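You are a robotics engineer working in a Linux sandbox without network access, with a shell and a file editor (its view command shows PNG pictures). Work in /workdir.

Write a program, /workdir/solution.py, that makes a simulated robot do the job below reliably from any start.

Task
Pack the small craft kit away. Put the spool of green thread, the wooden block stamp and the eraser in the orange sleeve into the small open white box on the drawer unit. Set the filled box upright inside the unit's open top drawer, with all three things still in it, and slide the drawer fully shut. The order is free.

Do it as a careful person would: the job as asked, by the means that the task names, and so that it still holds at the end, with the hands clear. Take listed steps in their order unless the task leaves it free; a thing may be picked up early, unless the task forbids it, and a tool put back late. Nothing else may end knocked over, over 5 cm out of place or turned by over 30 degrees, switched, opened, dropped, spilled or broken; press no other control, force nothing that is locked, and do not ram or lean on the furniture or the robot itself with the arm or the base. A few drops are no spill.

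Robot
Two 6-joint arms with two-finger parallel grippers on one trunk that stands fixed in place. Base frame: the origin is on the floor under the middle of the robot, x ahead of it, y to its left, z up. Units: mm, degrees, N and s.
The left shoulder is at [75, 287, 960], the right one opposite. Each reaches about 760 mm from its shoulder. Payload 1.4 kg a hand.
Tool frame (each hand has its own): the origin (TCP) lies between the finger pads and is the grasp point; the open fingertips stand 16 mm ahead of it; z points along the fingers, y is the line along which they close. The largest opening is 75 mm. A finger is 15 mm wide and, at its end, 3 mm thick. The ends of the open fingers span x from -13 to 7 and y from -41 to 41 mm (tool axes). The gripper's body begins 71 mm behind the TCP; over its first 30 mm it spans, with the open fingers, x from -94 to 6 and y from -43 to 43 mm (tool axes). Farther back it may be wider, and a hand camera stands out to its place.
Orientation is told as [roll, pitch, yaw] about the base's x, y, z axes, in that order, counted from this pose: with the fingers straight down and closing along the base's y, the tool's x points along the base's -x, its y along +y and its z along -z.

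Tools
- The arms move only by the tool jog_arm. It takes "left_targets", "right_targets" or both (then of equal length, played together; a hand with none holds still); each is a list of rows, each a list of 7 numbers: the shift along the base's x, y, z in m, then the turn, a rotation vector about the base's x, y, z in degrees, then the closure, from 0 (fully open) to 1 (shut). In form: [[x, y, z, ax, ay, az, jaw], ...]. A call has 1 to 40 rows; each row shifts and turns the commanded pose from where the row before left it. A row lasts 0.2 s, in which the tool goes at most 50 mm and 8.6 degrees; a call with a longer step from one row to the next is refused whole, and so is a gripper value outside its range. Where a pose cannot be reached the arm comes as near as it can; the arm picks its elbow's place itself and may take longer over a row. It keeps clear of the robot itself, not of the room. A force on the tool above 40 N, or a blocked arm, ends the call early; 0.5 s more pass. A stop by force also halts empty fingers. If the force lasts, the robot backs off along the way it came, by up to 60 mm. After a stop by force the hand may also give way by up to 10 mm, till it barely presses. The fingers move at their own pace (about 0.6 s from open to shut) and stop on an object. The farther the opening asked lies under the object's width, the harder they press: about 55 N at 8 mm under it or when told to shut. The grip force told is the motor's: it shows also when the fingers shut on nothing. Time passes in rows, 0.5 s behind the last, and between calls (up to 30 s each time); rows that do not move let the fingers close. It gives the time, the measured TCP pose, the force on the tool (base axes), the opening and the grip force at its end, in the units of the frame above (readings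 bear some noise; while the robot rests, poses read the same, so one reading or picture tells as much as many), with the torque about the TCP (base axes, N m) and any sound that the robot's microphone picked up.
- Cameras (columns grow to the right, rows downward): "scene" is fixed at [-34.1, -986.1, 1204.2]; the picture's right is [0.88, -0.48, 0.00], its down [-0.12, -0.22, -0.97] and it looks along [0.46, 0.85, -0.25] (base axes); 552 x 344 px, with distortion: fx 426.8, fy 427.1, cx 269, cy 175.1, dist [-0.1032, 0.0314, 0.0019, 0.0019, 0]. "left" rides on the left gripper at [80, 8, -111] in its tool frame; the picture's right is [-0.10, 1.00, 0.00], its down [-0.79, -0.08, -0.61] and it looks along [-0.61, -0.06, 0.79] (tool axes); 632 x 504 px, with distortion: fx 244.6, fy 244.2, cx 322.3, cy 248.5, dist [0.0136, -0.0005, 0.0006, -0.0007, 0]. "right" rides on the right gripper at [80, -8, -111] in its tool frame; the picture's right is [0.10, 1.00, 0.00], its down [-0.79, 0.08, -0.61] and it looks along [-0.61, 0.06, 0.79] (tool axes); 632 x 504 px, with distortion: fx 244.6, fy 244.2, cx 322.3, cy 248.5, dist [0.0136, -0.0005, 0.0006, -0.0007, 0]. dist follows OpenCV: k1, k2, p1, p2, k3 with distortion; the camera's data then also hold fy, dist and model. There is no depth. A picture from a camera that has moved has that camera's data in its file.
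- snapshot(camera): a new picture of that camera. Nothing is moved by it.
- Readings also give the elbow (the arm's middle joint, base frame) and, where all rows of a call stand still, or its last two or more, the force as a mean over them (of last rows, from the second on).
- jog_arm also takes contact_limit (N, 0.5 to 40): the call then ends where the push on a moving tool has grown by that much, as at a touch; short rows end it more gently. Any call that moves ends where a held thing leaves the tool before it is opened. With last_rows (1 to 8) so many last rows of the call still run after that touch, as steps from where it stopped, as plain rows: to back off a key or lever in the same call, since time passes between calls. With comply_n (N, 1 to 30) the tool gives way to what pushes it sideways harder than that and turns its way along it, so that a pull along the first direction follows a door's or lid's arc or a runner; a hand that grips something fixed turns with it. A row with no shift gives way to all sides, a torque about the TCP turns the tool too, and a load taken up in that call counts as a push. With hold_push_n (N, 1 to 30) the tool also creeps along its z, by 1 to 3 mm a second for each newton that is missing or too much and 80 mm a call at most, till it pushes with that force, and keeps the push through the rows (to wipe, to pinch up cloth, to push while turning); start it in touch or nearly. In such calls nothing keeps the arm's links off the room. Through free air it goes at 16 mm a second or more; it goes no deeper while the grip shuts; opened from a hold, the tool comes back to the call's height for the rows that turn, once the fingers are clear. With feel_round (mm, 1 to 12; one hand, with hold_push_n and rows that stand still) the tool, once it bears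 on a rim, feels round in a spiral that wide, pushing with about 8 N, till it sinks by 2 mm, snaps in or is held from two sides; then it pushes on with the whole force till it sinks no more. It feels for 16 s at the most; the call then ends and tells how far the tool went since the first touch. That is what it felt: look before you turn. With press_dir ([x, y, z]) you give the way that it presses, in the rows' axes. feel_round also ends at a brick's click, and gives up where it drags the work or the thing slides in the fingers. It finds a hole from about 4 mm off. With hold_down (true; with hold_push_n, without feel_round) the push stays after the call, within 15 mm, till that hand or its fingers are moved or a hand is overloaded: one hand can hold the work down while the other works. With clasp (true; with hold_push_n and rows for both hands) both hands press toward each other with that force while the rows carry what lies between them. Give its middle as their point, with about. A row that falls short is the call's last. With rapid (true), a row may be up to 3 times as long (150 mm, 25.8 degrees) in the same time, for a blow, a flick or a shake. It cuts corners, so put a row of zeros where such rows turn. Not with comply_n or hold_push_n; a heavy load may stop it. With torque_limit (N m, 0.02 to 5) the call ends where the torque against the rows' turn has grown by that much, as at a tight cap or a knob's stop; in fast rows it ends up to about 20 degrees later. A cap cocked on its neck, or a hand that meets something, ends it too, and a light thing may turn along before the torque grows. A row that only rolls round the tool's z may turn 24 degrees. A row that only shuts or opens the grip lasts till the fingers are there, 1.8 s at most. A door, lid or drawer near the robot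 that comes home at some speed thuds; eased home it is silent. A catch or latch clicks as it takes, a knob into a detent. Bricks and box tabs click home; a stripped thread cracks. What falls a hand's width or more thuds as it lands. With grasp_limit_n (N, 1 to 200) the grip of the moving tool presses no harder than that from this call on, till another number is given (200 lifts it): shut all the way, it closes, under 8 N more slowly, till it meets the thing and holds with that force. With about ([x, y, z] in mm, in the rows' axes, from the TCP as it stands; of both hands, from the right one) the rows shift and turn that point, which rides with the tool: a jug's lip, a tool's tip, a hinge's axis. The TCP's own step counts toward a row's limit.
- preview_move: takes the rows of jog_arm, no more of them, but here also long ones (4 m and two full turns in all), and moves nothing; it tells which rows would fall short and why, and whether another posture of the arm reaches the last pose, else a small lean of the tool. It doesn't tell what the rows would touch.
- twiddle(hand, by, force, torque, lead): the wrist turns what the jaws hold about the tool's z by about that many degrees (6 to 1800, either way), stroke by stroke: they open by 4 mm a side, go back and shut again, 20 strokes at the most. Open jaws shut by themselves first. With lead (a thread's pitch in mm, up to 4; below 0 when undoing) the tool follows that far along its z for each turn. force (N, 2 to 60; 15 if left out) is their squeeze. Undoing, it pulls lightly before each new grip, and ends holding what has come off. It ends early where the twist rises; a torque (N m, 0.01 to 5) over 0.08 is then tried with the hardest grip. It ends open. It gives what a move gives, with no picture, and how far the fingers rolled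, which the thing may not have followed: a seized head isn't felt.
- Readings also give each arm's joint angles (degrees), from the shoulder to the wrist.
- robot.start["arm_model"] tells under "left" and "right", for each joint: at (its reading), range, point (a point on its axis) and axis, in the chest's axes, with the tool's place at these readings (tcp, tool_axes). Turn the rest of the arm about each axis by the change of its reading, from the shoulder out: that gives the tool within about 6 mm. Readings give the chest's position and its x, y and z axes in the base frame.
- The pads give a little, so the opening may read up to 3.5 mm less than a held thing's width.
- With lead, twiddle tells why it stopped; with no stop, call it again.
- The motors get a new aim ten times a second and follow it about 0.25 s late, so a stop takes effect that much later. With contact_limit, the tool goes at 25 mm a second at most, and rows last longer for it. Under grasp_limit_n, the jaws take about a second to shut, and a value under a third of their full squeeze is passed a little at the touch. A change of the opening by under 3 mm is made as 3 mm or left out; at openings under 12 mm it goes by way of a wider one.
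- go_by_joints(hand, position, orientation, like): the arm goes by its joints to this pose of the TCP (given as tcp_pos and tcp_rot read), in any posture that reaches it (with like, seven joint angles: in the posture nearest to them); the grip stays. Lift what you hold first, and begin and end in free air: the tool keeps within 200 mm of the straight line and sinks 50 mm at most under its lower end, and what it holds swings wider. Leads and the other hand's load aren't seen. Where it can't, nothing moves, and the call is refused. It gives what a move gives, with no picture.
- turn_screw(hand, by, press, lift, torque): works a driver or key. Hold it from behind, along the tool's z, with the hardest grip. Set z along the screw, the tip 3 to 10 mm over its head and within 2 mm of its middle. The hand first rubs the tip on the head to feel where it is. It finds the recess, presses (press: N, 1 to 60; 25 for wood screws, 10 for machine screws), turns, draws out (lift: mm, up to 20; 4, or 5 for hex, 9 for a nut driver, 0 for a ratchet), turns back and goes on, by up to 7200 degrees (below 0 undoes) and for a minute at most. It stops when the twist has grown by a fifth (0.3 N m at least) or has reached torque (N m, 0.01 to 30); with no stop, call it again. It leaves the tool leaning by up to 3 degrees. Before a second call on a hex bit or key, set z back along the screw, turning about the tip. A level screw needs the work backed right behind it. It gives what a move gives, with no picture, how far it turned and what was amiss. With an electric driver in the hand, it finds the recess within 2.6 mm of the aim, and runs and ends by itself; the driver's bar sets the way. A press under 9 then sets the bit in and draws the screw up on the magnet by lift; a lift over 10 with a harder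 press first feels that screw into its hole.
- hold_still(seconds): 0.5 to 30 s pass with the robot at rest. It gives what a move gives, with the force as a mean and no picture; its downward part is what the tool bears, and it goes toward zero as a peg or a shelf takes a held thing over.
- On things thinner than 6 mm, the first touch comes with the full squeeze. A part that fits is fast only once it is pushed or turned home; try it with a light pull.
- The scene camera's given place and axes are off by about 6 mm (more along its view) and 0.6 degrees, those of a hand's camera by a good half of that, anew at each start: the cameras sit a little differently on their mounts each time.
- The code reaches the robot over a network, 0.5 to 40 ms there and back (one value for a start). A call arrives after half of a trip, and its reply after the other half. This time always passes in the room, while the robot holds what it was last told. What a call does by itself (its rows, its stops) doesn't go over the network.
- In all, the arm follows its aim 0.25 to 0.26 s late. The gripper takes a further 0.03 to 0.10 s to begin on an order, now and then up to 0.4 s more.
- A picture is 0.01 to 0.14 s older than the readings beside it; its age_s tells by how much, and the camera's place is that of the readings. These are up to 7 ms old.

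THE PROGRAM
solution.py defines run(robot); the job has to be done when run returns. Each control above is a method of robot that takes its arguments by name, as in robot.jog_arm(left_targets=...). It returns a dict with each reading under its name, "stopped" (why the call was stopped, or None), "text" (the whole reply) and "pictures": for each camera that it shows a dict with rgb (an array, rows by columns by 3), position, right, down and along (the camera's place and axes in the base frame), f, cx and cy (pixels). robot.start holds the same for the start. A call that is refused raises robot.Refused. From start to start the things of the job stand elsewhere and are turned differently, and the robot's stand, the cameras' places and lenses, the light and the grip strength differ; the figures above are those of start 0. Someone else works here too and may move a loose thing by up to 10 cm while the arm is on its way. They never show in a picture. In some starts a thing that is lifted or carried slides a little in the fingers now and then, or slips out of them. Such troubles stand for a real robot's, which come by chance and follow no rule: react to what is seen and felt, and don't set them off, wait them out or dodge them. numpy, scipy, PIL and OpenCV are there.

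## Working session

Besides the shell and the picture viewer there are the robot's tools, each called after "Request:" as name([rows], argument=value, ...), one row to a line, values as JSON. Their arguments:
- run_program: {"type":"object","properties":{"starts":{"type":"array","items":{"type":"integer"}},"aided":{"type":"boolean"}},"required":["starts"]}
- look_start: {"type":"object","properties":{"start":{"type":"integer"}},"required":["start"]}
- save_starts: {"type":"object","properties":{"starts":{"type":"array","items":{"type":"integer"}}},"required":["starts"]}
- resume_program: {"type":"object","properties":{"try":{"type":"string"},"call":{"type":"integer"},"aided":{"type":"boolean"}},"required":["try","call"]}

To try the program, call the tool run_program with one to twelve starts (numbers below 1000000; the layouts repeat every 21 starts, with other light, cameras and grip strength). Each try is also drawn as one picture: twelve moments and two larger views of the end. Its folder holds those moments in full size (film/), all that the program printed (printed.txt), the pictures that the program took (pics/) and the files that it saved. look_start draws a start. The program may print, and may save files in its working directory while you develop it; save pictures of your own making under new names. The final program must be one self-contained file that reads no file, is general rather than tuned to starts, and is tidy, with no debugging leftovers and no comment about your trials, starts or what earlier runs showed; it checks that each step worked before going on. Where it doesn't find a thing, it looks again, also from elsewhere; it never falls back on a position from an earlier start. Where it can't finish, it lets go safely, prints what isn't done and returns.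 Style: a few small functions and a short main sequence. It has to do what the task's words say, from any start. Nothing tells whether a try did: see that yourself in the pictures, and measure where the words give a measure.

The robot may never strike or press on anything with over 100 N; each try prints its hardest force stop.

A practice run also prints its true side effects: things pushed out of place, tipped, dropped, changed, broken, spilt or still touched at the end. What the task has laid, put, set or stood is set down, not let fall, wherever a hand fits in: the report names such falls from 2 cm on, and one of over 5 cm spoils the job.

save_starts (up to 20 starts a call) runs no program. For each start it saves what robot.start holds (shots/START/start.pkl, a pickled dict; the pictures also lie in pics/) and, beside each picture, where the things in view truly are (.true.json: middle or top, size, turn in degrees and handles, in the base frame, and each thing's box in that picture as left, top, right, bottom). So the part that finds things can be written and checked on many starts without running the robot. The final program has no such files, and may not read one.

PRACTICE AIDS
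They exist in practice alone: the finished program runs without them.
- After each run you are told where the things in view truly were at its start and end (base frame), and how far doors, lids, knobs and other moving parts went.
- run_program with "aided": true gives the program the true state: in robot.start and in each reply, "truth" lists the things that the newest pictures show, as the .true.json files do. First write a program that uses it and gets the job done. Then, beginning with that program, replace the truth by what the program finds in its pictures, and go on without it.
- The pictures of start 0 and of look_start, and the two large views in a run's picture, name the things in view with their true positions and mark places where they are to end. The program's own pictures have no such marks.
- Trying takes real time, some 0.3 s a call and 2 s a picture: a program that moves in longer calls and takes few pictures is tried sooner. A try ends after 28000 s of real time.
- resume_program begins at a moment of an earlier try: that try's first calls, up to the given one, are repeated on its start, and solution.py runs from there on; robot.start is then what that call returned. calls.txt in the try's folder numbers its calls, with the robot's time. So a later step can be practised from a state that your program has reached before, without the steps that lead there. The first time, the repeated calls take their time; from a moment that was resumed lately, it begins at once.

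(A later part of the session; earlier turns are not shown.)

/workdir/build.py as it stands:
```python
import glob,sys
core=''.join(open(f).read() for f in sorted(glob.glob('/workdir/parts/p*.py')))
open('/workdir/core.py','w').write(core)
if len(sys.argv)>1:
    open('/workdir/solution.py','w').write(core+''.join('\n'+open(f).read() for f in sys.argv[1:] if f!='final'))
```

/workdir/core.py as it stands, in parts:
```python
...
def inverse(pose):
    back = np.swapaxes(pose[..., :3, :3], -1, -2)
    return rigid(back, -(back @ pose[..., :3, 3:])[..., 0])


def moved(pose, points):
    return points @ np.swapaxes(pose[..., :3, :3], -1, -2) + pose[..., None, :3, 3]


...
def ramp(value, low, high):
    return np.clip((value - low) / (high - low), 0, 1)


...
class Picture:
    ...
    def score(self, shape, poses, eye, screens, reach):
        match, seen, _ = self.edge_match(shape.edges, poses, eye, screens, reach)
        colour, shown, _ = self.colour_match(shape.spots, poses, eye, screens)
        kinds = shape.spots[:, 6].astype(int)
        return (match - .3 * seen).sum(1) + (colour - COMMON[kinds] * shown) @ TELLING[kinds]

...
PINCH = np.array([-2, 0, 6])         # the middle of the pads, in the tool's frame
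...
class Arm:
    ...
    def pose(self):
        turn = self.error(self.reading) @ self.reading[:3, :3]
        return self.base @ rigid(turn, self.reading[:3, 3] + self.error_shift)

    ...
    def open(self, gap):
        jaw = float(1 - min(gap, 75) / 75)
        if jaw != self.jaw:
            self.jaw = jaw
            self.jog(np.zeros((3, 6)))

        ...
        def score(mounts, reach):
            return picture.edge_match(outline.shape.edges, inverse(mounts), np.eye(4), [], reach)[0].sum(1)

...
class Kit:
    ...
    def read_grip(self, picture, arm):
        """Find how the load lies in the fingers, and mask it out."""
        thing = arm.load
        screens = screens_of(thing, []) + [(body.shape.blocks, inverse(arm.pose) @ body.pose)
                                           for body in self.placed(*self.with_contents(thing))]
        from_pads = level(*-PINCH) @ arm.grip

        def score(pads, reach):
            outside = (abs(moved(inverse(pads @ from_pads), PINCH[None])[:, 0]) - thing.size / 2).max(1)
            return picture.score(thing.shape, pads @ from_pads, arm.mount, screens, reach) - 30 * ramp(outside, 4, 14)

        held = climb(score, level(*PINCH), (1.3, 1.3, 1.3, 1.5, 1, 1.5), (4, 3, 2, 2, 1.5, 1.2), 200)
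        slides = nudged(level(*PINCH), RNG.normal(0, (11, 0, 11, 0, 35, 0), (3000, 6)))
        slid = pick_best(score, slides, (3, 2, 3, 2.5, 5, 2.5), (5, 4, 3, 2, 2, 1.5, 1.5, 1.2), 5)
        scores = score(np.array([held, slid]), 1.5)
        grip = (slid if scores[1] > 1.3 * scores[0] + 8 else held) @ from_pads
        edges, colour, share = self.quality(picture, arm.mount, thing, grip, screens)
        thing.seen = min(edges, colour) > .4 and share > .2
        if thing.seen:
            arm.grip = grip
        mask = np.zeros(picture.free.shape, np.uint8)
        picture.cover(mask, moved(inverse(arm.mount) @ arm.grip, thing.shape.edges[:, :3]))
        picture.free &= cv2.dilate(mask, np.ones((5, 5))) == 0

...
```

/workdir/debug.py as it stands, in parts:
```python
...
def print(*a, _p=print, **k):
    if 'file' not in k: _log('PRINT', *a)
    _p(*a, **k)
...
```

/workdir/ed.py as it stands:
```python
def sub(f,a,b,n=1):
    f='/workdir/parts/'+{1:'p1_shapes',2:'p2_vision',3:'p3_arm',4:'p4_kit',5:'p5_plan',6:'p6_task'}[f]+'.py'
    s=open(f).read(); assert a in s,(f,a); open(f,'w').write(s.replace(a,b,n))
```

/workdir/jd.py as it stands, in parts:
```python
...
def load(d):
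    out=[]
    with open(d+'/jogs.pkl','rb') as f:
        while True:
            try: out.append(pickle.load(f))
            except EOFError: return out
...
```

```bash
cd /workdir; cat > /tmp/rule.py <<'E'
import pickle,numpy as np
np.set_printoptions(precision=2,suppress=True,linewidth=200)
R=pickle.load(open('/tmp/gc2.pkl','rb'))
A=np.array([r[2] for r in R]); N=len(A)
err,sc,ed,co,sh,shift,sw,dz=np.moveaxis(A,-1,0)
def ev(name,ch,show=False):
    e=err[np.arange(N),ch]; 
    ok=(np.minimum(ed,co)>.4)&(sh>.2)
    e=np.where(ok[np.arange(N),ch],e,err[:,0])
    print(name,'mean %.3f'%e.mean(),'>10',(e>10).sum(),'>15',(e>15).sum(),'>20',(e>20).sum(),'n',np.bincount(ch,minlength=3))
    if show:
        for i in np.flatnonzero(ch==2): print(R[i][0],R[i][1],ch[i]); print(A[i])
ev('held',np.zeros(N,int))
old=np.where(sc[:,1]>1.3*sc[:,0]+8,1,0); ev('old',old)
for lam in (0,.2,.3,.5,.7,1):
  for mu in (0,.03,.06):
    v=sc-lam*shift-mu*abs(sw); 
    b=1+(v[:,2]>v[:,1]); ch=np.where(sc[np.arange(N),b]>1.3*sc[:,0]+8,b,0); ev(f'lam{lam} mu{mu}',ch)
for thr in (.45,.5,.55,.6,.65):
  for m in (5,8):
    base=old.copy(); s=sc[np.arange(N),base]; e0=ed[np.arange(N),base]
    ch=np.where((e0<thr)&(sc[:,2]>1.3*s+m-3)&(ed[:,2]>e0+.12),2,base); ev(f'thr{thr} m{m}',ch,thr==.6 and m==5)
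E
python /tmp/rule.py
```

```text
held mean 4.261 >10 24 >15 4 >20 1 n [498   0   0]
old mean 4.282 >10 25 >15 4 >20 1 n [466  32   0]
lam0 mu0 mean 4.892 >10 47 >15 17 >20 8 n [447  10  41]
lam0 mu0.03 mean 4.892 >10 47 >15 17 >20 8 n [447  10  41]
lam0 mu0.06 mean 4.892 >10 47 >15 17 >20 8 n [447  10  41]
lam0.2 mu0 mean 4.782 >10 43 >15 14 >20 6 n [447  15  36]
lam0.2 mu0.03 mean 4.770 >10 42 >15 14 >20 6 n [448  16  34]
lam0.2 mu0.06 mean 4.770 >10 42 >15 14 >20 6 n [448  17  33]
lam0.3 mu0 mean 4.547 >10 37 >15 10 >20 1 n [452  19  27]
lam0.3 mu0.03 mean 4.608 >10 38 >15 11 >20 3 n [451  19  28]
lam0.3 mu0.06 mean 4.608 >10 38 >15 11 >20 3 n [451  19  28]
lam0.5 mu0 mean 4.498 >10 35 >15 9 >20 0 n [454  20  24]
lam0.5 mu0.03 mean 4.492 >10 35 >15 9 >20 0 n [454  21  23]
lam0.5 mu0.06 mean 4.492 >10 35 >15 9 >20 0 n [454  21  23]
lam0.7 mu0 mean 4.437 >10 33 >15 7 >20 0 n [456  21  21]
lam0.7 mu0.03 mean 4.466 >10 34 >15 8 >20 0 n [455  22  21]
lam0.7 mu0.06 mean 4.466 >10 34 >15 8 >20 0 n [455  22  21]
lam1 mu0 mean 4.367 >10 30 >15 5 >20 0 n [458  24  16]
lam1 mu0.03 mean 4.367 >10 30 >15 5 >20 0 n [458  24  16]
lam1 mu0.06 mean 4.367 >10 30 >15 5 >20 0 n [458  24  16]
thr0.45 m5 mean 4.578 >10 32 >15 9 >20 6 n [453  32  13]
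thr0.45 m8 mean 4.578 >10 32 >15 9 >20 6 n [454  32  12]
thr0.5 m5 mean 4.603 >10 33 >15 11 >20 6 n [448  32  18]
thr0.5 m8 mean 4.585 >10 32 >15 10 >20 6 n [451  32  15]
thr0.55 m5 mean 4.606 >10 33 >15 10 >20 6 n [441  31  26]
thr0.55 m8 mean 4.628 >10 34 >15 10 >20 6 n [447  31  20]
thr0.6 m5 mean 4.815 >10 39 >15 12 >20 9 n [429  31  38]
034_start345/look21 eraser 2
[[ 3.25 10.26  0.58  0.5   0.48  0.97  0.19  0.22]
 [ 5.44 16.68  0.75  0.44  0.49  3.94 -4.17  0.83]
 [ 6.16 16.64  0.76  0.44  0.48  4.76 -4.48  0.58]]
034_start349/look15 spool 2
[[  2.64   4.01   0.58   0.48   0.19   0.02   0.03  -0.01]
 [  4.75   7.51   0.71   0.61   0.26   2.06  -6.32  -1.96]
 [ 25.5    7.94   0.71   0.61   0.28  20.99 -16.09   3.24]]
034_start349/look27 eraser 2
[[10.94 12.74  0.49  0.39  0.87  0.86 -0.49 -0.17]
 [ 8.99 15.83  0.54  0.28  0.9   3.7  -2.37 -3.19]
 [ 3.1  27.22  0.74  0.64  0.8   8.22 -0.14 -1.62]]
034_start353/look10 eraser 2
[[ 8.81  6.76  0.55  0.45  0.53  0.91  0.75  0.64]
 [ 9.47 15.59  0.79  0.69  0.6   1.43  8.65 -3.02]
 [ 4.93 15.94  0.85  0.75  0.67 11.61  8.73 -4.65]]
034_start353/look20 stamp 2
[[ 33.94   6.3    0.38   0.65   0.54   0.65  -0.26  -0.15]
 [ 27.38  20.92   0.55   0.77   0.67   8.34 -19.69 -10.66]
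 [ 13.54  33.43   0.72   0.89   0.7   13.03 -99.62 -21.63]]
034_start353/look21 stamp 2
[[ 15.96  22.29   0.57   0.79   0.66   0.34  -0.03  -0.35]
 [  4.54  32.27   0.8    0.91   0.73   2.19 -50.24 -13.16]
 [ 10.89  36.18   0.7    0.95   0.77  11.53 -80.07 -20.55]]
033_start316/look10 eraser 2
[[ 1.66  0.    0.   -0.1   0.    0.01  0.    0.01]
 [ 2.77  1.    0.32  0.22  0.03  1.23 16.97  4.33]
 [35.83  7.26  0.68  0.58  0.3  36.23 -5.98 19.  ]]
033_start318/look19 stamp 2
[[ 2.13 13.67  0.6   0.73  0.4   0.17 -1.06  0.1 ]
 [ 3.83 20.27  0.69  0.9   0.48  3.53  8.67  2.52]
 [ 3.02 21.22  0.72  0.9   0.49  4.39 10.17  4.5 ]]
033_start319/look22 eraser 2
[[ 1.93  7.61  0.53  0.43  0.52  0.48 -0.81 -0.01]
 [ 3.23 13.53  0.7   0.6   0.63  2.32 10.81 -3.51]
 [ 2.45 13.89  0.69  0.59  0.66  1.83 10.74 -2.93]]
033_start322/look31 spool 2
[[  2.85  -1.8    0.    -0.1    0.14   0.5   -0.    -0.06]
 [  2.71  -1.8    0.    -0.1    0.14   0.52  -0.51  -0.2 ]
 [ 19.95   3.61   0.72   0.1    0.26  16.62 -11.03  15.54]]
033_start322/look68 eraser 2
[[15.95  8.31  0.54  0.44  0.58  1.55  1.03 -1.46]
 [17.52 14.33  0.73  0.63  0.62  3.01 -8.27  0.06]
 [ 5.3  15.2   0.7   0.6   0.7  16.9   0.19 -1.09]]
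033_start322/look73 eraser 2
[[ 10.96   9.01   0.48   0.82   0.45   1.93  -0.15   1.87]
 [ 15.08  18.15   0.81   0.71   0.67   1.81  22.32  -5.95]
 [ 11.32  17.91   0.81   0.71   0.67  18.6   22.39 -12.52]]
033_start322/look74 eraser 2
[[ 8.59  9.81  0.48  0.85  0.52  1.15 -0.16  0.54]
 [14.91 17.8   0.8   0.7   0.67  2.88 22.5  -7.92]
 [18.09 17.45  0.82  0.72  0.63  6.23 22.34 -5.72]]
033_start327/look21 eraser 2
[[ 4.57  9.44  0.58  0.48  0.59  0.24  0.04  0.17]
 [ 4.12 17.4   0.82  0.72  0.64  1.33  4.96 -2.52]
 [13.52 17.94  0.82  0.72  0.58 10.13  4.31 -3.4 ]]
033_start327/look22 eraser 2
[[ 6.08  8.74  0.55  0.45  0.59  0.16 -0.14 -0.05]
 [ 5.94 17.5   0.82  0.72  0.64  1.19  4.92 -2.62]
 [11.14 15.54  0.77  0.67  0.62  5.57  4.81 -3.09]]
033_start333/look07 stamp 2
[[  2.36   5.22   0.59   0.49   0.27   0.75   0.01   0.75]
 [  2.6    7.8    0.76   0.66   0.27   1.18   1.72   1.44]
 [ 31.91   9.4    0.8    0.7    0.27  15.39 -78.16 -21.17]]
033_start333/look12 spool 2
[[  1.02  -0.9    0.    -0.1    0.07   0.03  -0.01   0.03]
 [  4.88   1.63   0.38   0.28   0.11   3.86  20.8    4.21]
 [ 14.29   6.68   0.66   0.56   0.26  13.03 -11.21  10.92]]
027_start217/look17 eraser 2
[[ 5.02  3.06  0.34  0.24  0.77  0.54  0.16 -0.54]
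 [ 5.7   9.9   0.48  0.38  0.86  1.14 10.17 -3.03]
 [ 4.41 14.12  0.68  0.58  0.69  3.06  9.93 -2.45]]
027_start217/look27 stamp 2
[[  1.81  10.07   0.57   0.91   0.5    1.8    0.19   1.22]
 [  3.41  19.12   0.77   0.91   0.63   2.68   7.13  -1.67]
 [ 23.69  16.87   0.7    0.93   0.53  22.56 -11.28   5.91]]
027_start217/look43 stamp 2
[[  3.22  12.37   0.53   0.91   0.54   0.72   0.48  -0.43]
 [ 10.93  22.04   0.84   0.88   0.7    5.53  26.01 -11.14]
 [ 11.44  21.63   0.82   0.88   0.7    6.19  26.04 -11.7 ]]
027_start217/look74 box 2
[[  4.65   7.57   0.48   0.38   0.64   0.88   0.04   0.63]
 [  4.2   16.2    0.75   0.65   0.6    5.15  -0.28   1.84]
 [ 15.72  30.17   0.8    0.7    0.64  14.46 -11.29  13.98]]
027_start222/look17 eraser 2
[[ 4.75  7.15  0.51  0.41  0.56  0.58 -0.13  0.08]
 [ 4.91 15.08  0.75  0.65  0.61  3.36  6.38 -3.21]
 [ 5.53 14.89  0.73  0.63  0.64  3.28  6.32 -3.14]]
027_start222/look18 eraser 2
[[ 3.65  8.9   0.56  0.46  0.49  1.38 -0.03  0.19]
 [ 4.07 16.67  0.78  0.68  0.6   4.09  6.55 -3.38]
 [ 5.13 16.14  0.74  0.64  0.61  4.97  6.29 -3.  ]]
027_start222/look33 spool 2
[[  1.75   0.     0.    -0.1    0.     0.02   0.01  -0.02]
 [  6.95   0.74   0.27   0.17   0.04   2.7  -38.42   3.96]
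 [ 20.69   6.23   0.64   0.54   0.25  17.97 -12.46  14.25]]
027_start238/look23 spool 2
[[ 4.07  2.77  0.47  0.37  0.19  0.45  0.04  0.44]
 [ 4.68  6.07  0.62  0.52  0.26  2.54 -7.14  1.91]
 [ 3.31  6.35  0.64  0.54  0.26  3.65 -7.76  1.9 ]]
027_start243/look33 eraser 2
[[13.04 15.36  0.55  0.89  0.49  0.84  0.34  0.39]
 [13.49 17.53  0.62  0.89  0.47  1.55  2.78  1.2 ]
 [ 3.61 24.37  0.76  0.9   0.47 11.1   0.86 -4.43]]
027_start259/look35 eraser 2
[[ 4.47 -2.1   0.   -0.1   0.15  0.36  0.01  0.09]
 [ 6.97  4.    0.51  0.41  0.19  4.45 19.73  4.7 ]
 [10.99  9.26  0.81  0.71  0.29  8.38 -8.07  8.41]]
025_start189/look21 stamp 2
[[  2.94  -2.66   0.4    0.17   0.61   2.7    0.72   2.35]
 [  4.37   2.87   0.56   0.13   0.5    9.15  16.75   9.05]
 [ 28.61   6.57   0.53   0.08   0.83  23.89 -44.28 -23.23]]
025_start189/look41 eraser 2
[[ 4.41  3.01  0.53  0.43  0.09  0.65  0.12 -0.62]
 [ 9.4   8.44  0.78  0.68  0.28  8.04 16.48  8.  ]
 [ 9.77  9.52  0.82  0.72  0.34  8.2  16.49  7.5 ]]
025_start197/look10 spool 2
[[  5.71   6.89   0.42   0.88   0.21   0.42   0.15   0.42]
 [  9.18  11.89   0.55   0.58   0.2    1.48 -21.1    2.44]
 [ 29.74  15.82   0.55   0.65   0.28  21.14 -19.71   5.14]]
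024_start174/look19 spool 2
[[  6.56   2.13   0.33   0.23   0.1    0.55   0.04   0.3 ]
 [  7.5    5.61   0.65   0.55   0.17   4.61 -11.89   3.52]
 [ 18.59   6.     0.67   0.57   0.17  13.53 -12.12   2.73]]
024_start178/look35 eraser 2
[[ 1.65  2.78  0.42  0.32  0.12  0.36 -0.04  0.11]
 [ 0.69  9.22  0.7   0.6   0.39  2.81 36.4  -1.32]
 [ 5.5  10.68  0.7   0.6   0.45  5.24 36.55  2.37]]
024_start181/look14 stamp 2
[[ 2.52 12.13  0.57  0.87  0.54  0.73  0.91  0.56]
 [ 3.9  20.32  0.82  0.91  0.63  4.8  13.82 -4.2 ]
 [ 9.55 19.99  0.8   0.91  0.65 10.73 14.17 -5.95]]
024_start181/look15 stamp 2
[[  0.62   0.     0.    -0.1    0.     0.01   0.    -0.  ]
 [  1.39   4.2    0.69   0.59   0.14   1.55 -25.01   1.81]
 [ 22.76  10.23   0.81   0.71   0.38  22.87  -2.75  11.02]]
024_start181/look33 spool 2
[[  4.24  -1.11   0.01  -0.09   0.09   0.4    0.01   0.39]
 [  6.06   3.9    0.55   0.45   0.18   3.   -12.19   3.93]
 [ 22.17   5.4    0.55   0.45   0.3   17.36  -9.02   7.7 ]]
024_start186/look16 stamp 2
[[  1.9    0.     0.    -0.1    0.     0.04   0.01  -0.02]
 [ 11.     4.     0.67   0.57   0.13   1.84 -43.57  10.08]
 [  9.11   7.41   0.68   0.58   0.26  18.73  70.72   6.65]]
024_start186/look21 eraser 2
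[[ 2.14  9.16  0.58  0.48  0.57  0.54 -0.19 -0.44]
 [ 4.2  12.82  0.67  0.57  0.64  2.99  5.13 -4.  ]
 [14.51 14.92  0.7   0.6   0.7  14.82 10.34 -1.59]]
024_start186/look26 spool 2
[[  1.17   6.19   0.51   0.83   0.26   0.75  -0.34  -0.5 ]
 [  5.41  11.6    0.65   0.62   0.24   3.22 -11.2   -1.93]
 [ 21.81  16.13   0.63   0.86   0.24  19.4  -11.35  -3.6 ]]
thr0.6 m8 mean 4.628 >10 35 >15 9 >20 6 n [444  31  23]
thr0.65 m5 mean 4.876 >10 42 >15 13 >20 9 n [425  30  43]
thr0.65 m8 mean 4.665 >10 37 >15 10 >20 6 n [442  30  26]
```

```bash
cd /workdir; cat >> /tmp/rule.py <<'E'
print('-------')
for m in (4,6,8,10):
  for dzm in (0,3,100):
    base=old.copy(); s=sc[np.arange(N),base]
    ch=np.where((sc[:,2]>1.3*sc[:,0]+8)&(sc[:,2]>sc[:,1]+m)&(dz[:,2]<dzm),2,base); ev(f'm{m} dz{dzm}',ch,m==4 and dzm==3)
# downward only, one search
for dzm in (0,3):
  for lam in (0,.3,.5,.7):
    v=np.where(dz<dzm,sc-lam*shift,-99); b=1+(v[:,2]>v[:,1]); ch=np.where(v[np.arange(N),b]>1.3*sc[:,0]+8-lam*4,b,0); ev(f'down{dzm} lam{lam}',ch)
print('old accepted')
for i in np.flatnonzero(old==1): print(R[i][0],R[i][1],A[i,0,[0,1,2,4]],A[i,1])
E
python /tmp/rule.py | sed -n '/-------/,$p'
```

```text
-------
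m4 dz0 mean 4.326 >10 27 >15 5 >20 1 n [461  28   9]
m4 dz3 mean 4.367 >10 28 >15 6 >20 2 n [460  28  10]
034_start349/look27 eraser 2
[[10.94 12.74  0.49  0.39  0.87  0.86 -0.49 -0.17]
 [ 8.99 15.83  0.54  0.28  0.9   3.7  -2.37 -3.19]
 [ 3.1  27.22  0.74  0.64  0.8   8.22 -0.14 -1.62]]
034_start353/look20 stamp 2
[[ 33.94   6.3    0.38   0.65   0.54   0.65  -0.26  -0.15]
 [ 27.38  20.92   0.55   0.77   0.67   8.34 -19.69 -10.66]
 [ 13.54  33.43   0.72   0.89   0.7   13.03 -99.62 -21.63]]
033_start316/look19 stamp 2
[[ 8.64 11.89  0.7   0.56  0.56  0.85 -0.81  0.64]
 [ 7.41 19.35  0.68  0.92  0.61  9.44 14.98 -5.56]
 [12.73 23.7   0.8   0.92  0.63 19.23 15.41 -8.37]]
033_start319/look06 box 2
[[  2.83  15.95   0.82   0.72   0.6    0.88   0.14   0.24]
 [ 14.12  20.68   0.61   0.51   0.78  11.99  17.13 -14.78]
 [ 15.41  33.41   0.8    0.7    0.78  15.56  16.8  -16.16]]
033_start327/look31 box 2
[[  7.17  15.07   0.8    0.7    0.58   1.74   0.47   0.19]
 [ 11.76  31.99   0.86   0.76   0.67   5.16  -4.52   5.45]
 [ 14.78  36.26   0.85   0.75   0.78  13.42  20.85 -20.51]]
027_start217/look17 eraser 2
[[ 5.02  3.06  0.34  0.24  0.77  0.54  0.16 -0.54]
 [ 5.7   9.9   0.48  0.38  0.86  1.14 10.17 -3.03]
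 [ 4.41 14.12  0.68  0.58  0.69  3.06  9.93 -2.45]]
025_start189/look22 stamp 2
[[  2.97  -8.17   0.23   0.19   0.67   0.75  -0.45   0.61]
 [  1.83   0.5    0.45   0.08   0.64   4.09   4.66   4.04]
 [ 23.26   9.54   0.5    0.4    0.79  25.71 113.16 -18.61]]
025_start191/look06 spool 2
[[  2.01   7.87   0.52   0.91   0.19   1.2    0.22   1.2 ]
 [  8.76  14.82   0.56   0.84   0.19   3.7  -18.65   1.81]
 [ 22.3   19.36   0.62   0.92   0.34  16.68 -18.7    2.43]]
025_start197/look22 box 2
[[ 14.15   6.58   0.43   0.33   0.67   2.78  -0.9   -3.42]
 [  2.42  30.65   0.8    0.7    0.72  12.76   9.65 -15.78]
 [  6.47  35.69   0.88   0.78   0.73  16.39  10.23 -17.35]]
024_start186/look26 spool 2
[[  1.17   6.19   0.51   0.83   0.26   0.75  -0.34  -0.5 ]
 [  5.41  11.6    0.65   0.62   0.24   3.22 -11.2   -1.93]
 [ 21.81  16.13   0.63   0.86   0.24  19.4  -11.35  -3.6 ]]
m4 dz100 mean 4.665 >10 38 >15 13 >20 4 n [452  25  21]
m6 dz0 mean 4.263 >10 25 >15 4 >20 0 n [464  30   4]
m6 dz3 mean 4.263 >10 25 >15 4 >20 0 n [464  30   4]
m6 dz100 mean 4.464 >10 32 >15 10 >20 1 n [457  29  12]
m8 dz0 mean 4.263 >10 25 >15 4 >20 0 n [464  30   4]
m8 dz3 mean 4.263 >10 25 >15 4 >20 0 n [464  30   4]
m8 dz100 mean 4.397 >10 30 >15 8 >20 0 n [459  29  10]
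m10 dz0 mean 4.263 >10 25 >15 4 >20 0 n [464  31   3]
m10 dz3 mean 4.263 >10 25 >15 4 >20 0 n [464  31   3]
m10 dz100 mean 4.340 >10 28 >15 6 >20 0 n [461  31   6]
down0 lam0 mean 4.302 >10 27 >15 6 >20 2 n [471   7  20]
down0 lam0.3 mean 4.176 >10 21 >15 4 >20 0 n [476  11  11]
down0 lam0.5 mean 4.170 >10 21 >15 3 >20 0 n [477  11  10]
down0 lam0.7 mean 4.186 >10 22 >15 3 >20 0 n [478  12   8]
down3 lam0 mean 4.476 >10 33 >15 10 >20 5 n [467   7  24]
down3 lam0.3 mean 4.195 >10 22 >15 4 >20 0 n [473  14  11]
down3 lam0.5 mean 4.189 >10 22 >15 3 >20 0 n [474  14  10]
down3 lam0.7 mean 4.204 >10 23 >15 3 >20 0 n [475  15   8]
old accepted
034_start343/look17 box [3.22 9.05 0.52 0.66] [ 8.5  34.81  0.86  0.76  0.67  6.54 -5.72  7.66]
034_start344/look10 spool [3.04 2.21 0.6  0.19] [  5.23  14.21   0.73   0.93   0.24   1.   -22.51  -0.17]
034_start346/look11 spool [2.94 1.6  0.55 0.19] [  6.44  11.43   0.59   0.93   0.21   1.77 -24.78  -0.12]
034_start349/look33 box [ 4.46 13.08  0.5   0.65] [ 5.37 41.1   0.89  0.79  0.65  7.28 -3.13 -7.85]
034_start351/look15 eraser [3.43 4.6  0.36 0.57] [ 4.47 26.32  0.7   0.68  0.65  6.8  -1.84 -3.72]
034_start353/look16 spool [5.01 1.88 0.57 0.18] [  8.1   12.85   0.64   0.93   0.25   1.95 -22.8    0.41]
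034_start353/look20 stamp [33.94  6.3   0.38  0.54] [ 27.38  20.92   0.55   0.77   0.67   8.34 -19.69 -10.66]
034_start353/look57 box [ 6.82 25.16  0.61  0.66] [ 8.21 47.23  0.91  0.81  0.71  6.63 -3.64 -5.67]
034_start356/look06 box [ 4.8  17.83  0.76  0.64] [13.51 31.23  0.79  0.69  0.67 10.3  -9.56  9.6 ]
033_start315/look06 box [ 3.44 18.37  0.75  0.69] [ 12.13  34.73   0.82   0.72   0.71   7.29 -11.43   6.56]
033_start315/look23 eraser [ 7.63 -2.75  0.06  0.57] [10.13  7.42  0.6   0.5   0.5   2.8   3.68  2.87]
033_start315/look29 box [ 2.93 14.16  0.58  0.64] [ 6.56 35.84  0.85  0.75  0.77  8.44 29.25  3.34]
033_start315/look30 box [11.6   7.94  0.46  0.51] [  2.6   21.13   0.69   0.59   0.63   9.94 -32.5   -8.1 ]
033_start322/look20 box [ 2.71 12.76  0.62  0.65] [ 7.57 34.06  0.83  0.73  0.69  6.53 -5.2   7.11]
033_start327/look31 box [ 7.17 15.07  0.8   0.58] [11.76 31.99  0.86  0.76  0.67  5.16 -4.52  5.45]
033_start331/look15 eraser [3.69 0.   0.   0.  ] [13.26 10.16  0.63  0.17  0.48 12.16  3.23 12.  ]
027_start211/look05 box [3.88 8.41 0.51 0.63] [ 5.51 37.25  0.85  0.75  0.72  2.71 -4.99 -2.83]
027_start217/look04 box [ 3.25 15.89  0.71  0.65] [10.24 31.68  0.79  0.69  0.7   6.86 -7.22  8.26]
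027_start217/look18 eraser [3.27 0.17 0.28 0.71] [ 3.68 14.68  0.68  0.58  0.61  3.1   9.83 -2.72]
027_start217/look23 spool [ 1.6  -1.72  0.24  0.19] [  5.94   6.24   0.76   0.17   0.26   4.95 -12.55   5.11]
027_start217/look65 eraser [4.23 9.24 0.39 0.76] [ 4.35 26.16  0.71  0.81  0.76  7.74 -4.69  3.23]
027_start243/look21 spool [17.35  7.08  0.36  0.66] [16.05 26.68  0.55  0.94  0.59  6.85 31.62  6.56]
027_start259/look07 box [ 3.89 19.1   0.79  0.66] [ 6.9  35.34  0.84  0.74  0.7   3.72 -4.32  4.83]
025_start189/look22 stamp [ 2.97 -8.17  0.23  0.67] [1.83 0.5  0.45 0.08 0.64 4.09 4.66 4.04]
025_start189/look46 box [ 7.88 14.68  0.55  0.65] [ 2.68 34.43  0.87  0.77  0.65  8.74 -2.68 -9.53]
025_start191/look21 box [ 2.56 17.16  0.61  0.62] [ 3.03 35.35  0.86  0.76  0.63  5.62 -2.34 -5.38]
025_start197/look22 box [14.15  6.58  0.43  0.67] [  2.42  30.65   0.8    0.7    0.72  12.76   9.65 -15.78]
024_start170/look05 spool [1.91 3.71 0.58 0.2 ] [  5.61  14.12   0.66   0.94   0.24   1.39 -23.09   0.08]
024_start174/look42 stamp [ 9.96 16.41  0.44  0.57] [ 5.7  36.68  0.8   0.95  0.65  7.01  1.53 -6.85]
024_start178/look05 spool [ 5.13 11.1   0.42  0.67] [  4.46  29.69   0.61   0.81   0.69   7.68 -17.94  -7.34]
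024_start181/look05 stamp [11.42  6.9   0.34  0.57] [ 4.2  23.02  0.82  0.92  0.63  9.47  1.06 -8.87]
024_start186/look04 stamp [14.74  3.27  0.29  0.52] [  4.27  23.59   0.77   0.77   0.64  10.52  -3.78 -10.01]
```

```bash
cd /workdir; python - <<'E'
from ed import sub
sub(4,'''            outside = (abs(moved(inverse(pads @ from_pads), PINCH[None])[:, 0]) - thing.size / 2).max(1)
            return picture.score(thing.shape, pads @ from_pads, arm.mount, screens, reach) - 30 * ramp(outside, 4, 14)
''','''            grips = pads @ from_pads
            slide = np.linalg.norm(pads[:, :3, 3] - PINCH, axis=1)
            upward = np.maximum((grips - arm.grip)[:, :3, 3] @ arm.pose[2, :3] - 2, 0)
            return picture.score(thing.shape, grips, arm.mount, screens, reach) - .5 * slide - 2 * upward
''')
sub(4,"scores[1] > 1.3 * scores[0] + 8","scores[1] > 1.3 * scores[0] + 6")
E
python build.py debug.py; time python /tmp/gc.py 34 33 27 25
```

```text
Still running in the background as job /tmp/bash_jobs.1000/07b0e76e1e9d (pid 9646).
```

```bash
cat /tmp/bash_jobs.1000/07b0e76e1e9d/stdout /tmp/bash_jobs.1000/07b0e76e1e9d/stderr
```

```text
397 mean [[4.53, 1.31, 2.98, 0.68], [4.36, 1.34, 3.15, 0.86]] >10: [22 17]
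034_start338/look10 spool old [4. 0. 1.] new [ 6.  3. 18.]
034_start353/look20 stamp old [34.  1.  0.] new [ 9. 26. 19.]
034_start353/look21 stamp old [16.  0. 17.] new [ 8. 23. 86.]
034_start356/look06 box old [13. 10.  9.] new [5. 1. 0.]
033_start315/look06 box old [12.  6. 10.] new [4. 4. 0.]
033_start315/look23 eraser old [7. 0. 2.] new [2. 8. 2.]
033_start315/look29 box old [ 9.  6. 29.] new [2. 4. 3.]
033_start322/look20 box old [8. 8. 8.] new [3. 4. 3.]
027_start217/look04 box old [10.  8.  9.] new [3. 1. 3.]
027_start243/look21 spool old [17.  6. 31.] new [25. 17. 32.]

real	10m5.739s
user	19m22.611s
sys	0m22.881s
```

```bash
cd /workdir; cp -r parts /tmp/parts_r35; python build.py debug.py; cat debug.py
```

```text
# ---- dev logging
import time as _time, pickle as _pickle, traceback as _tb
np.set_printoptions(precision=1, suppress=True, linewidth=200)
_N = {'spool': 'thread spool', 'box': 'storage box', 'stamp': 'wood block stamp', 'eraser': 'eraser'}
_D = dict(n=0, truth={}, U=None, t=0, t0=_time.time(), looks=[])
_logf = open('log.txt', 'w')
def _log(*a):
    print(f'[{_D["t"]:5.0f}|{_time.time()-_D["t0"]:4.0f}]', *a, file=_logf, flush=True)
def _tl(T): return f'({T[0,3]:.0f},{T[1,3]:.0f},{T[2,3]:.0f} t{np.degrees(np.arccos(np.clip(-T[2,2],-1,1))):.0f} h{bearing(T[:3,2]-T[:3,0]):.0f})'
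def _note(r):
    _D['t'] = r.get('time_s', _D['t'])
    if r.get('truth'):
        tr = r['truth']; tr = tr['things'] if isinstance(tr, dict) and 'things' in tr else tr
        _D['truth'] = {t['name']: t for t in tr} if isinstance(tr, list) else tr
        t = _D['truth'].get('top craft drawer unit drawer inside')
        if _D['U'] is None and t: _D['U'] = level(t['top'][0], t['top'][1], 780, t['yaw'] + 90) @ level(40)
class _Rob:
    def __init__(s, r): s.r = r; s.start = r.start; s.Refused = r.Refused; s.n = 0; _note(r.start); _pickle.dump((0, 'start', {}, {q: v for q, v in r.start.items() if q not in ('truth', 'pictures', 'text')}), open('jogs.pkl', 'wb'))
    def __getattr__(s, k):
        def f(**kw):
            r = getattr(s.r, k)(**kw); _note(r); s.n += 1
            if k in ('jog_arm', 'hold_still'):
                with open('jogs.pkl', 'ab') as jf: _pickle.dump((s.n, k, kw, {q: v for q, v in r.items() if q not in ('truth', 'pictures', 'text')}), jf)
            if k == 'jog_arm':
                a = 'left' if 'left_targets' in kw else 'right'; rows = np.array(kw[a + '_targets'])
                _log(f'  #{s.n} jog {a[0]} n{len(rows)} d{rows[:,:3].sum(0)*1000} r{np.linalg.norm(rows[:,3:6].sum(0)):.0f} -> {np.array(r[a+"_tcp_pos"])} F{np.array(r[a+"_contact_force"])} gap {r[a+"_finger_gap"]}', r['stopped'] or '', *[l for l in r['text'].split('\n') if 'sound' in l.lower() or 'heard' in l.lower()])
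            return r
        return f
def _draw(pic, eye, bodies, k=1):
    im = np.ascontiguousarray(pic.data['rgb'][..., ::-1]).copy()
    for b in bodies:
        if b.pose is None: continue
        free = pic.free; pic.free = np.ones_like(free)
        P, _, _, seen, _ = pic.view(b.shape.edges, b.pose[None], eye, screens_of(b, [o for o in bodies if o.pose is not None])); pic.free = free
        for x, y in zip(*pic.pixels(P[seen])): cv2.circle(im, (int(round(x)), int(round(y))), 1, (0, 0, 255) if b.seen or b.colour is None else (255, 0, 0), -1)
    return im
def _state(kit):
    return dict(extra={b.name: (b.doubt, b.inside) for b in kit.things}, bodies={b.name: (None if b.pose is None else b.pose.copy()) for b in [kit.unit, kit.drawer] + kit.things}, base=kit.arms[0].base,
                arms={a.name: {k: (v.name if isinstance(v, Body) else v) for k, v in a.__dict__.items() if k != 'robot'} for a in kit.arms})
def _beliefs(kit):
    out = []
    for b in kit.things:
        s = b.name[:3] + ('+' if b.seen else '-')
        if hasattr(b, 'report'): s += '[%.0f %.0f %.0f]' % tuple(np.array(b.report) * 10); del b.report
        if b.pose is not None:
            s += '(%.0f,%.0f,%.0f y%.0f%s)' % (*b.pose[:3, 3], bearing(b.pose[:3, 0]) % 180, '' if b.pose[2, 2] > .99 else ' L%.0f' % np.degrees(np.arccos(np.clip(b.pose[2, 2], -1, 1))))
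            t = _D['truth'].get(_N[b.name])
            if t and _D['U'] is not None and 'centre' in t:
                T = inverse(_D['U']) @ level(*t['centre'], t.get('yaw', 0))
                s += 'e(%.0f,%.0f,%.0f y%.0f)' % (*(b.pose - T)[:3, 3], 0 if b is kit.spool else (bearing(b.pose[:3, 0]) - bearing(T[:3, 0]) + 90) % 180 - 90)
        out.append(s)
    return ' '.join(out) + ' dr%.0f' % kit.drawer.pose[0, 3]
_quality = Kit.quality
def _quality2(kit, picture, eye, thing, pose, screens):
    thing.report = _quality(kit, picture, eye, thing, pose, screens); return thing.report
Kit.quality = _quality2
_look = Kit.look
def _look2(kit, arm):
    before, st = arm.pose, _state(kit)
    pic = _look(kit, arm); _D['n'] += 1
    _log(f'LOOK {_D["n"]} {arm.name[0]} {_tl(arm.pose)} corr{step_between(before, arm.pose)}', _beliefs(kit))
    im = _draw(pic, arm.pose @ arm.mount, [kit.unit, kit.drawer] + kit.things)[::-1, ::-1].copy()
    cv2.putText(im, str(_D['n']), (5, 25), 0, .9, (0, 255, 255), 2); cv2.imwrite(f'look{_D["n"]:02d}.jpg', im)
    _pickle.dump(dict(data=pic.data, state=st, arm=arm.name, truth=_D['truth'], U=_D['U'], after=_state(kit)), open(f'look{_D["n"]:02d}.pkl', 'wb'))
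    return pic
Kit.look = _look2
_carry = carry
def carry(kit, thing, move, where):
    g = move.grasp
    _log(f'CARRY {thing.name} {where.__name__} {g.arm.name} from {_tl(g.tool)} w{g.width:.0f} gap{g.gap:.0f} g{g.value:.0f} to {_tl(move.tool)} v{move.value:.0f} c{move.clear:.0f}')
    return _carry(kit, thing, move, where)
_drag = drag
def drag(kit, thing):
    _log(f'DRAG {thing.name}'); return _drag(kit, thing)
def print(*a, _p=print, **k):
    if 'file' not in k: _log('PRINT', *a)
    _p(*a, **k)
_lower = Arm.lower
def _lower2(arm, pose, *a, **k):
    try: return _lower(arm, pose, *a, **k)
    finally: _log(f' lower to {_tl(pose)} left {step_between(arm.pose, pose)}')
Arm.lower = _lower2
_run = run
def run(robot):
    try: _run(_Rob(robot))
    except Exception:
        _log(_tb.format_exc()); raise
    finally: _log('END')
```

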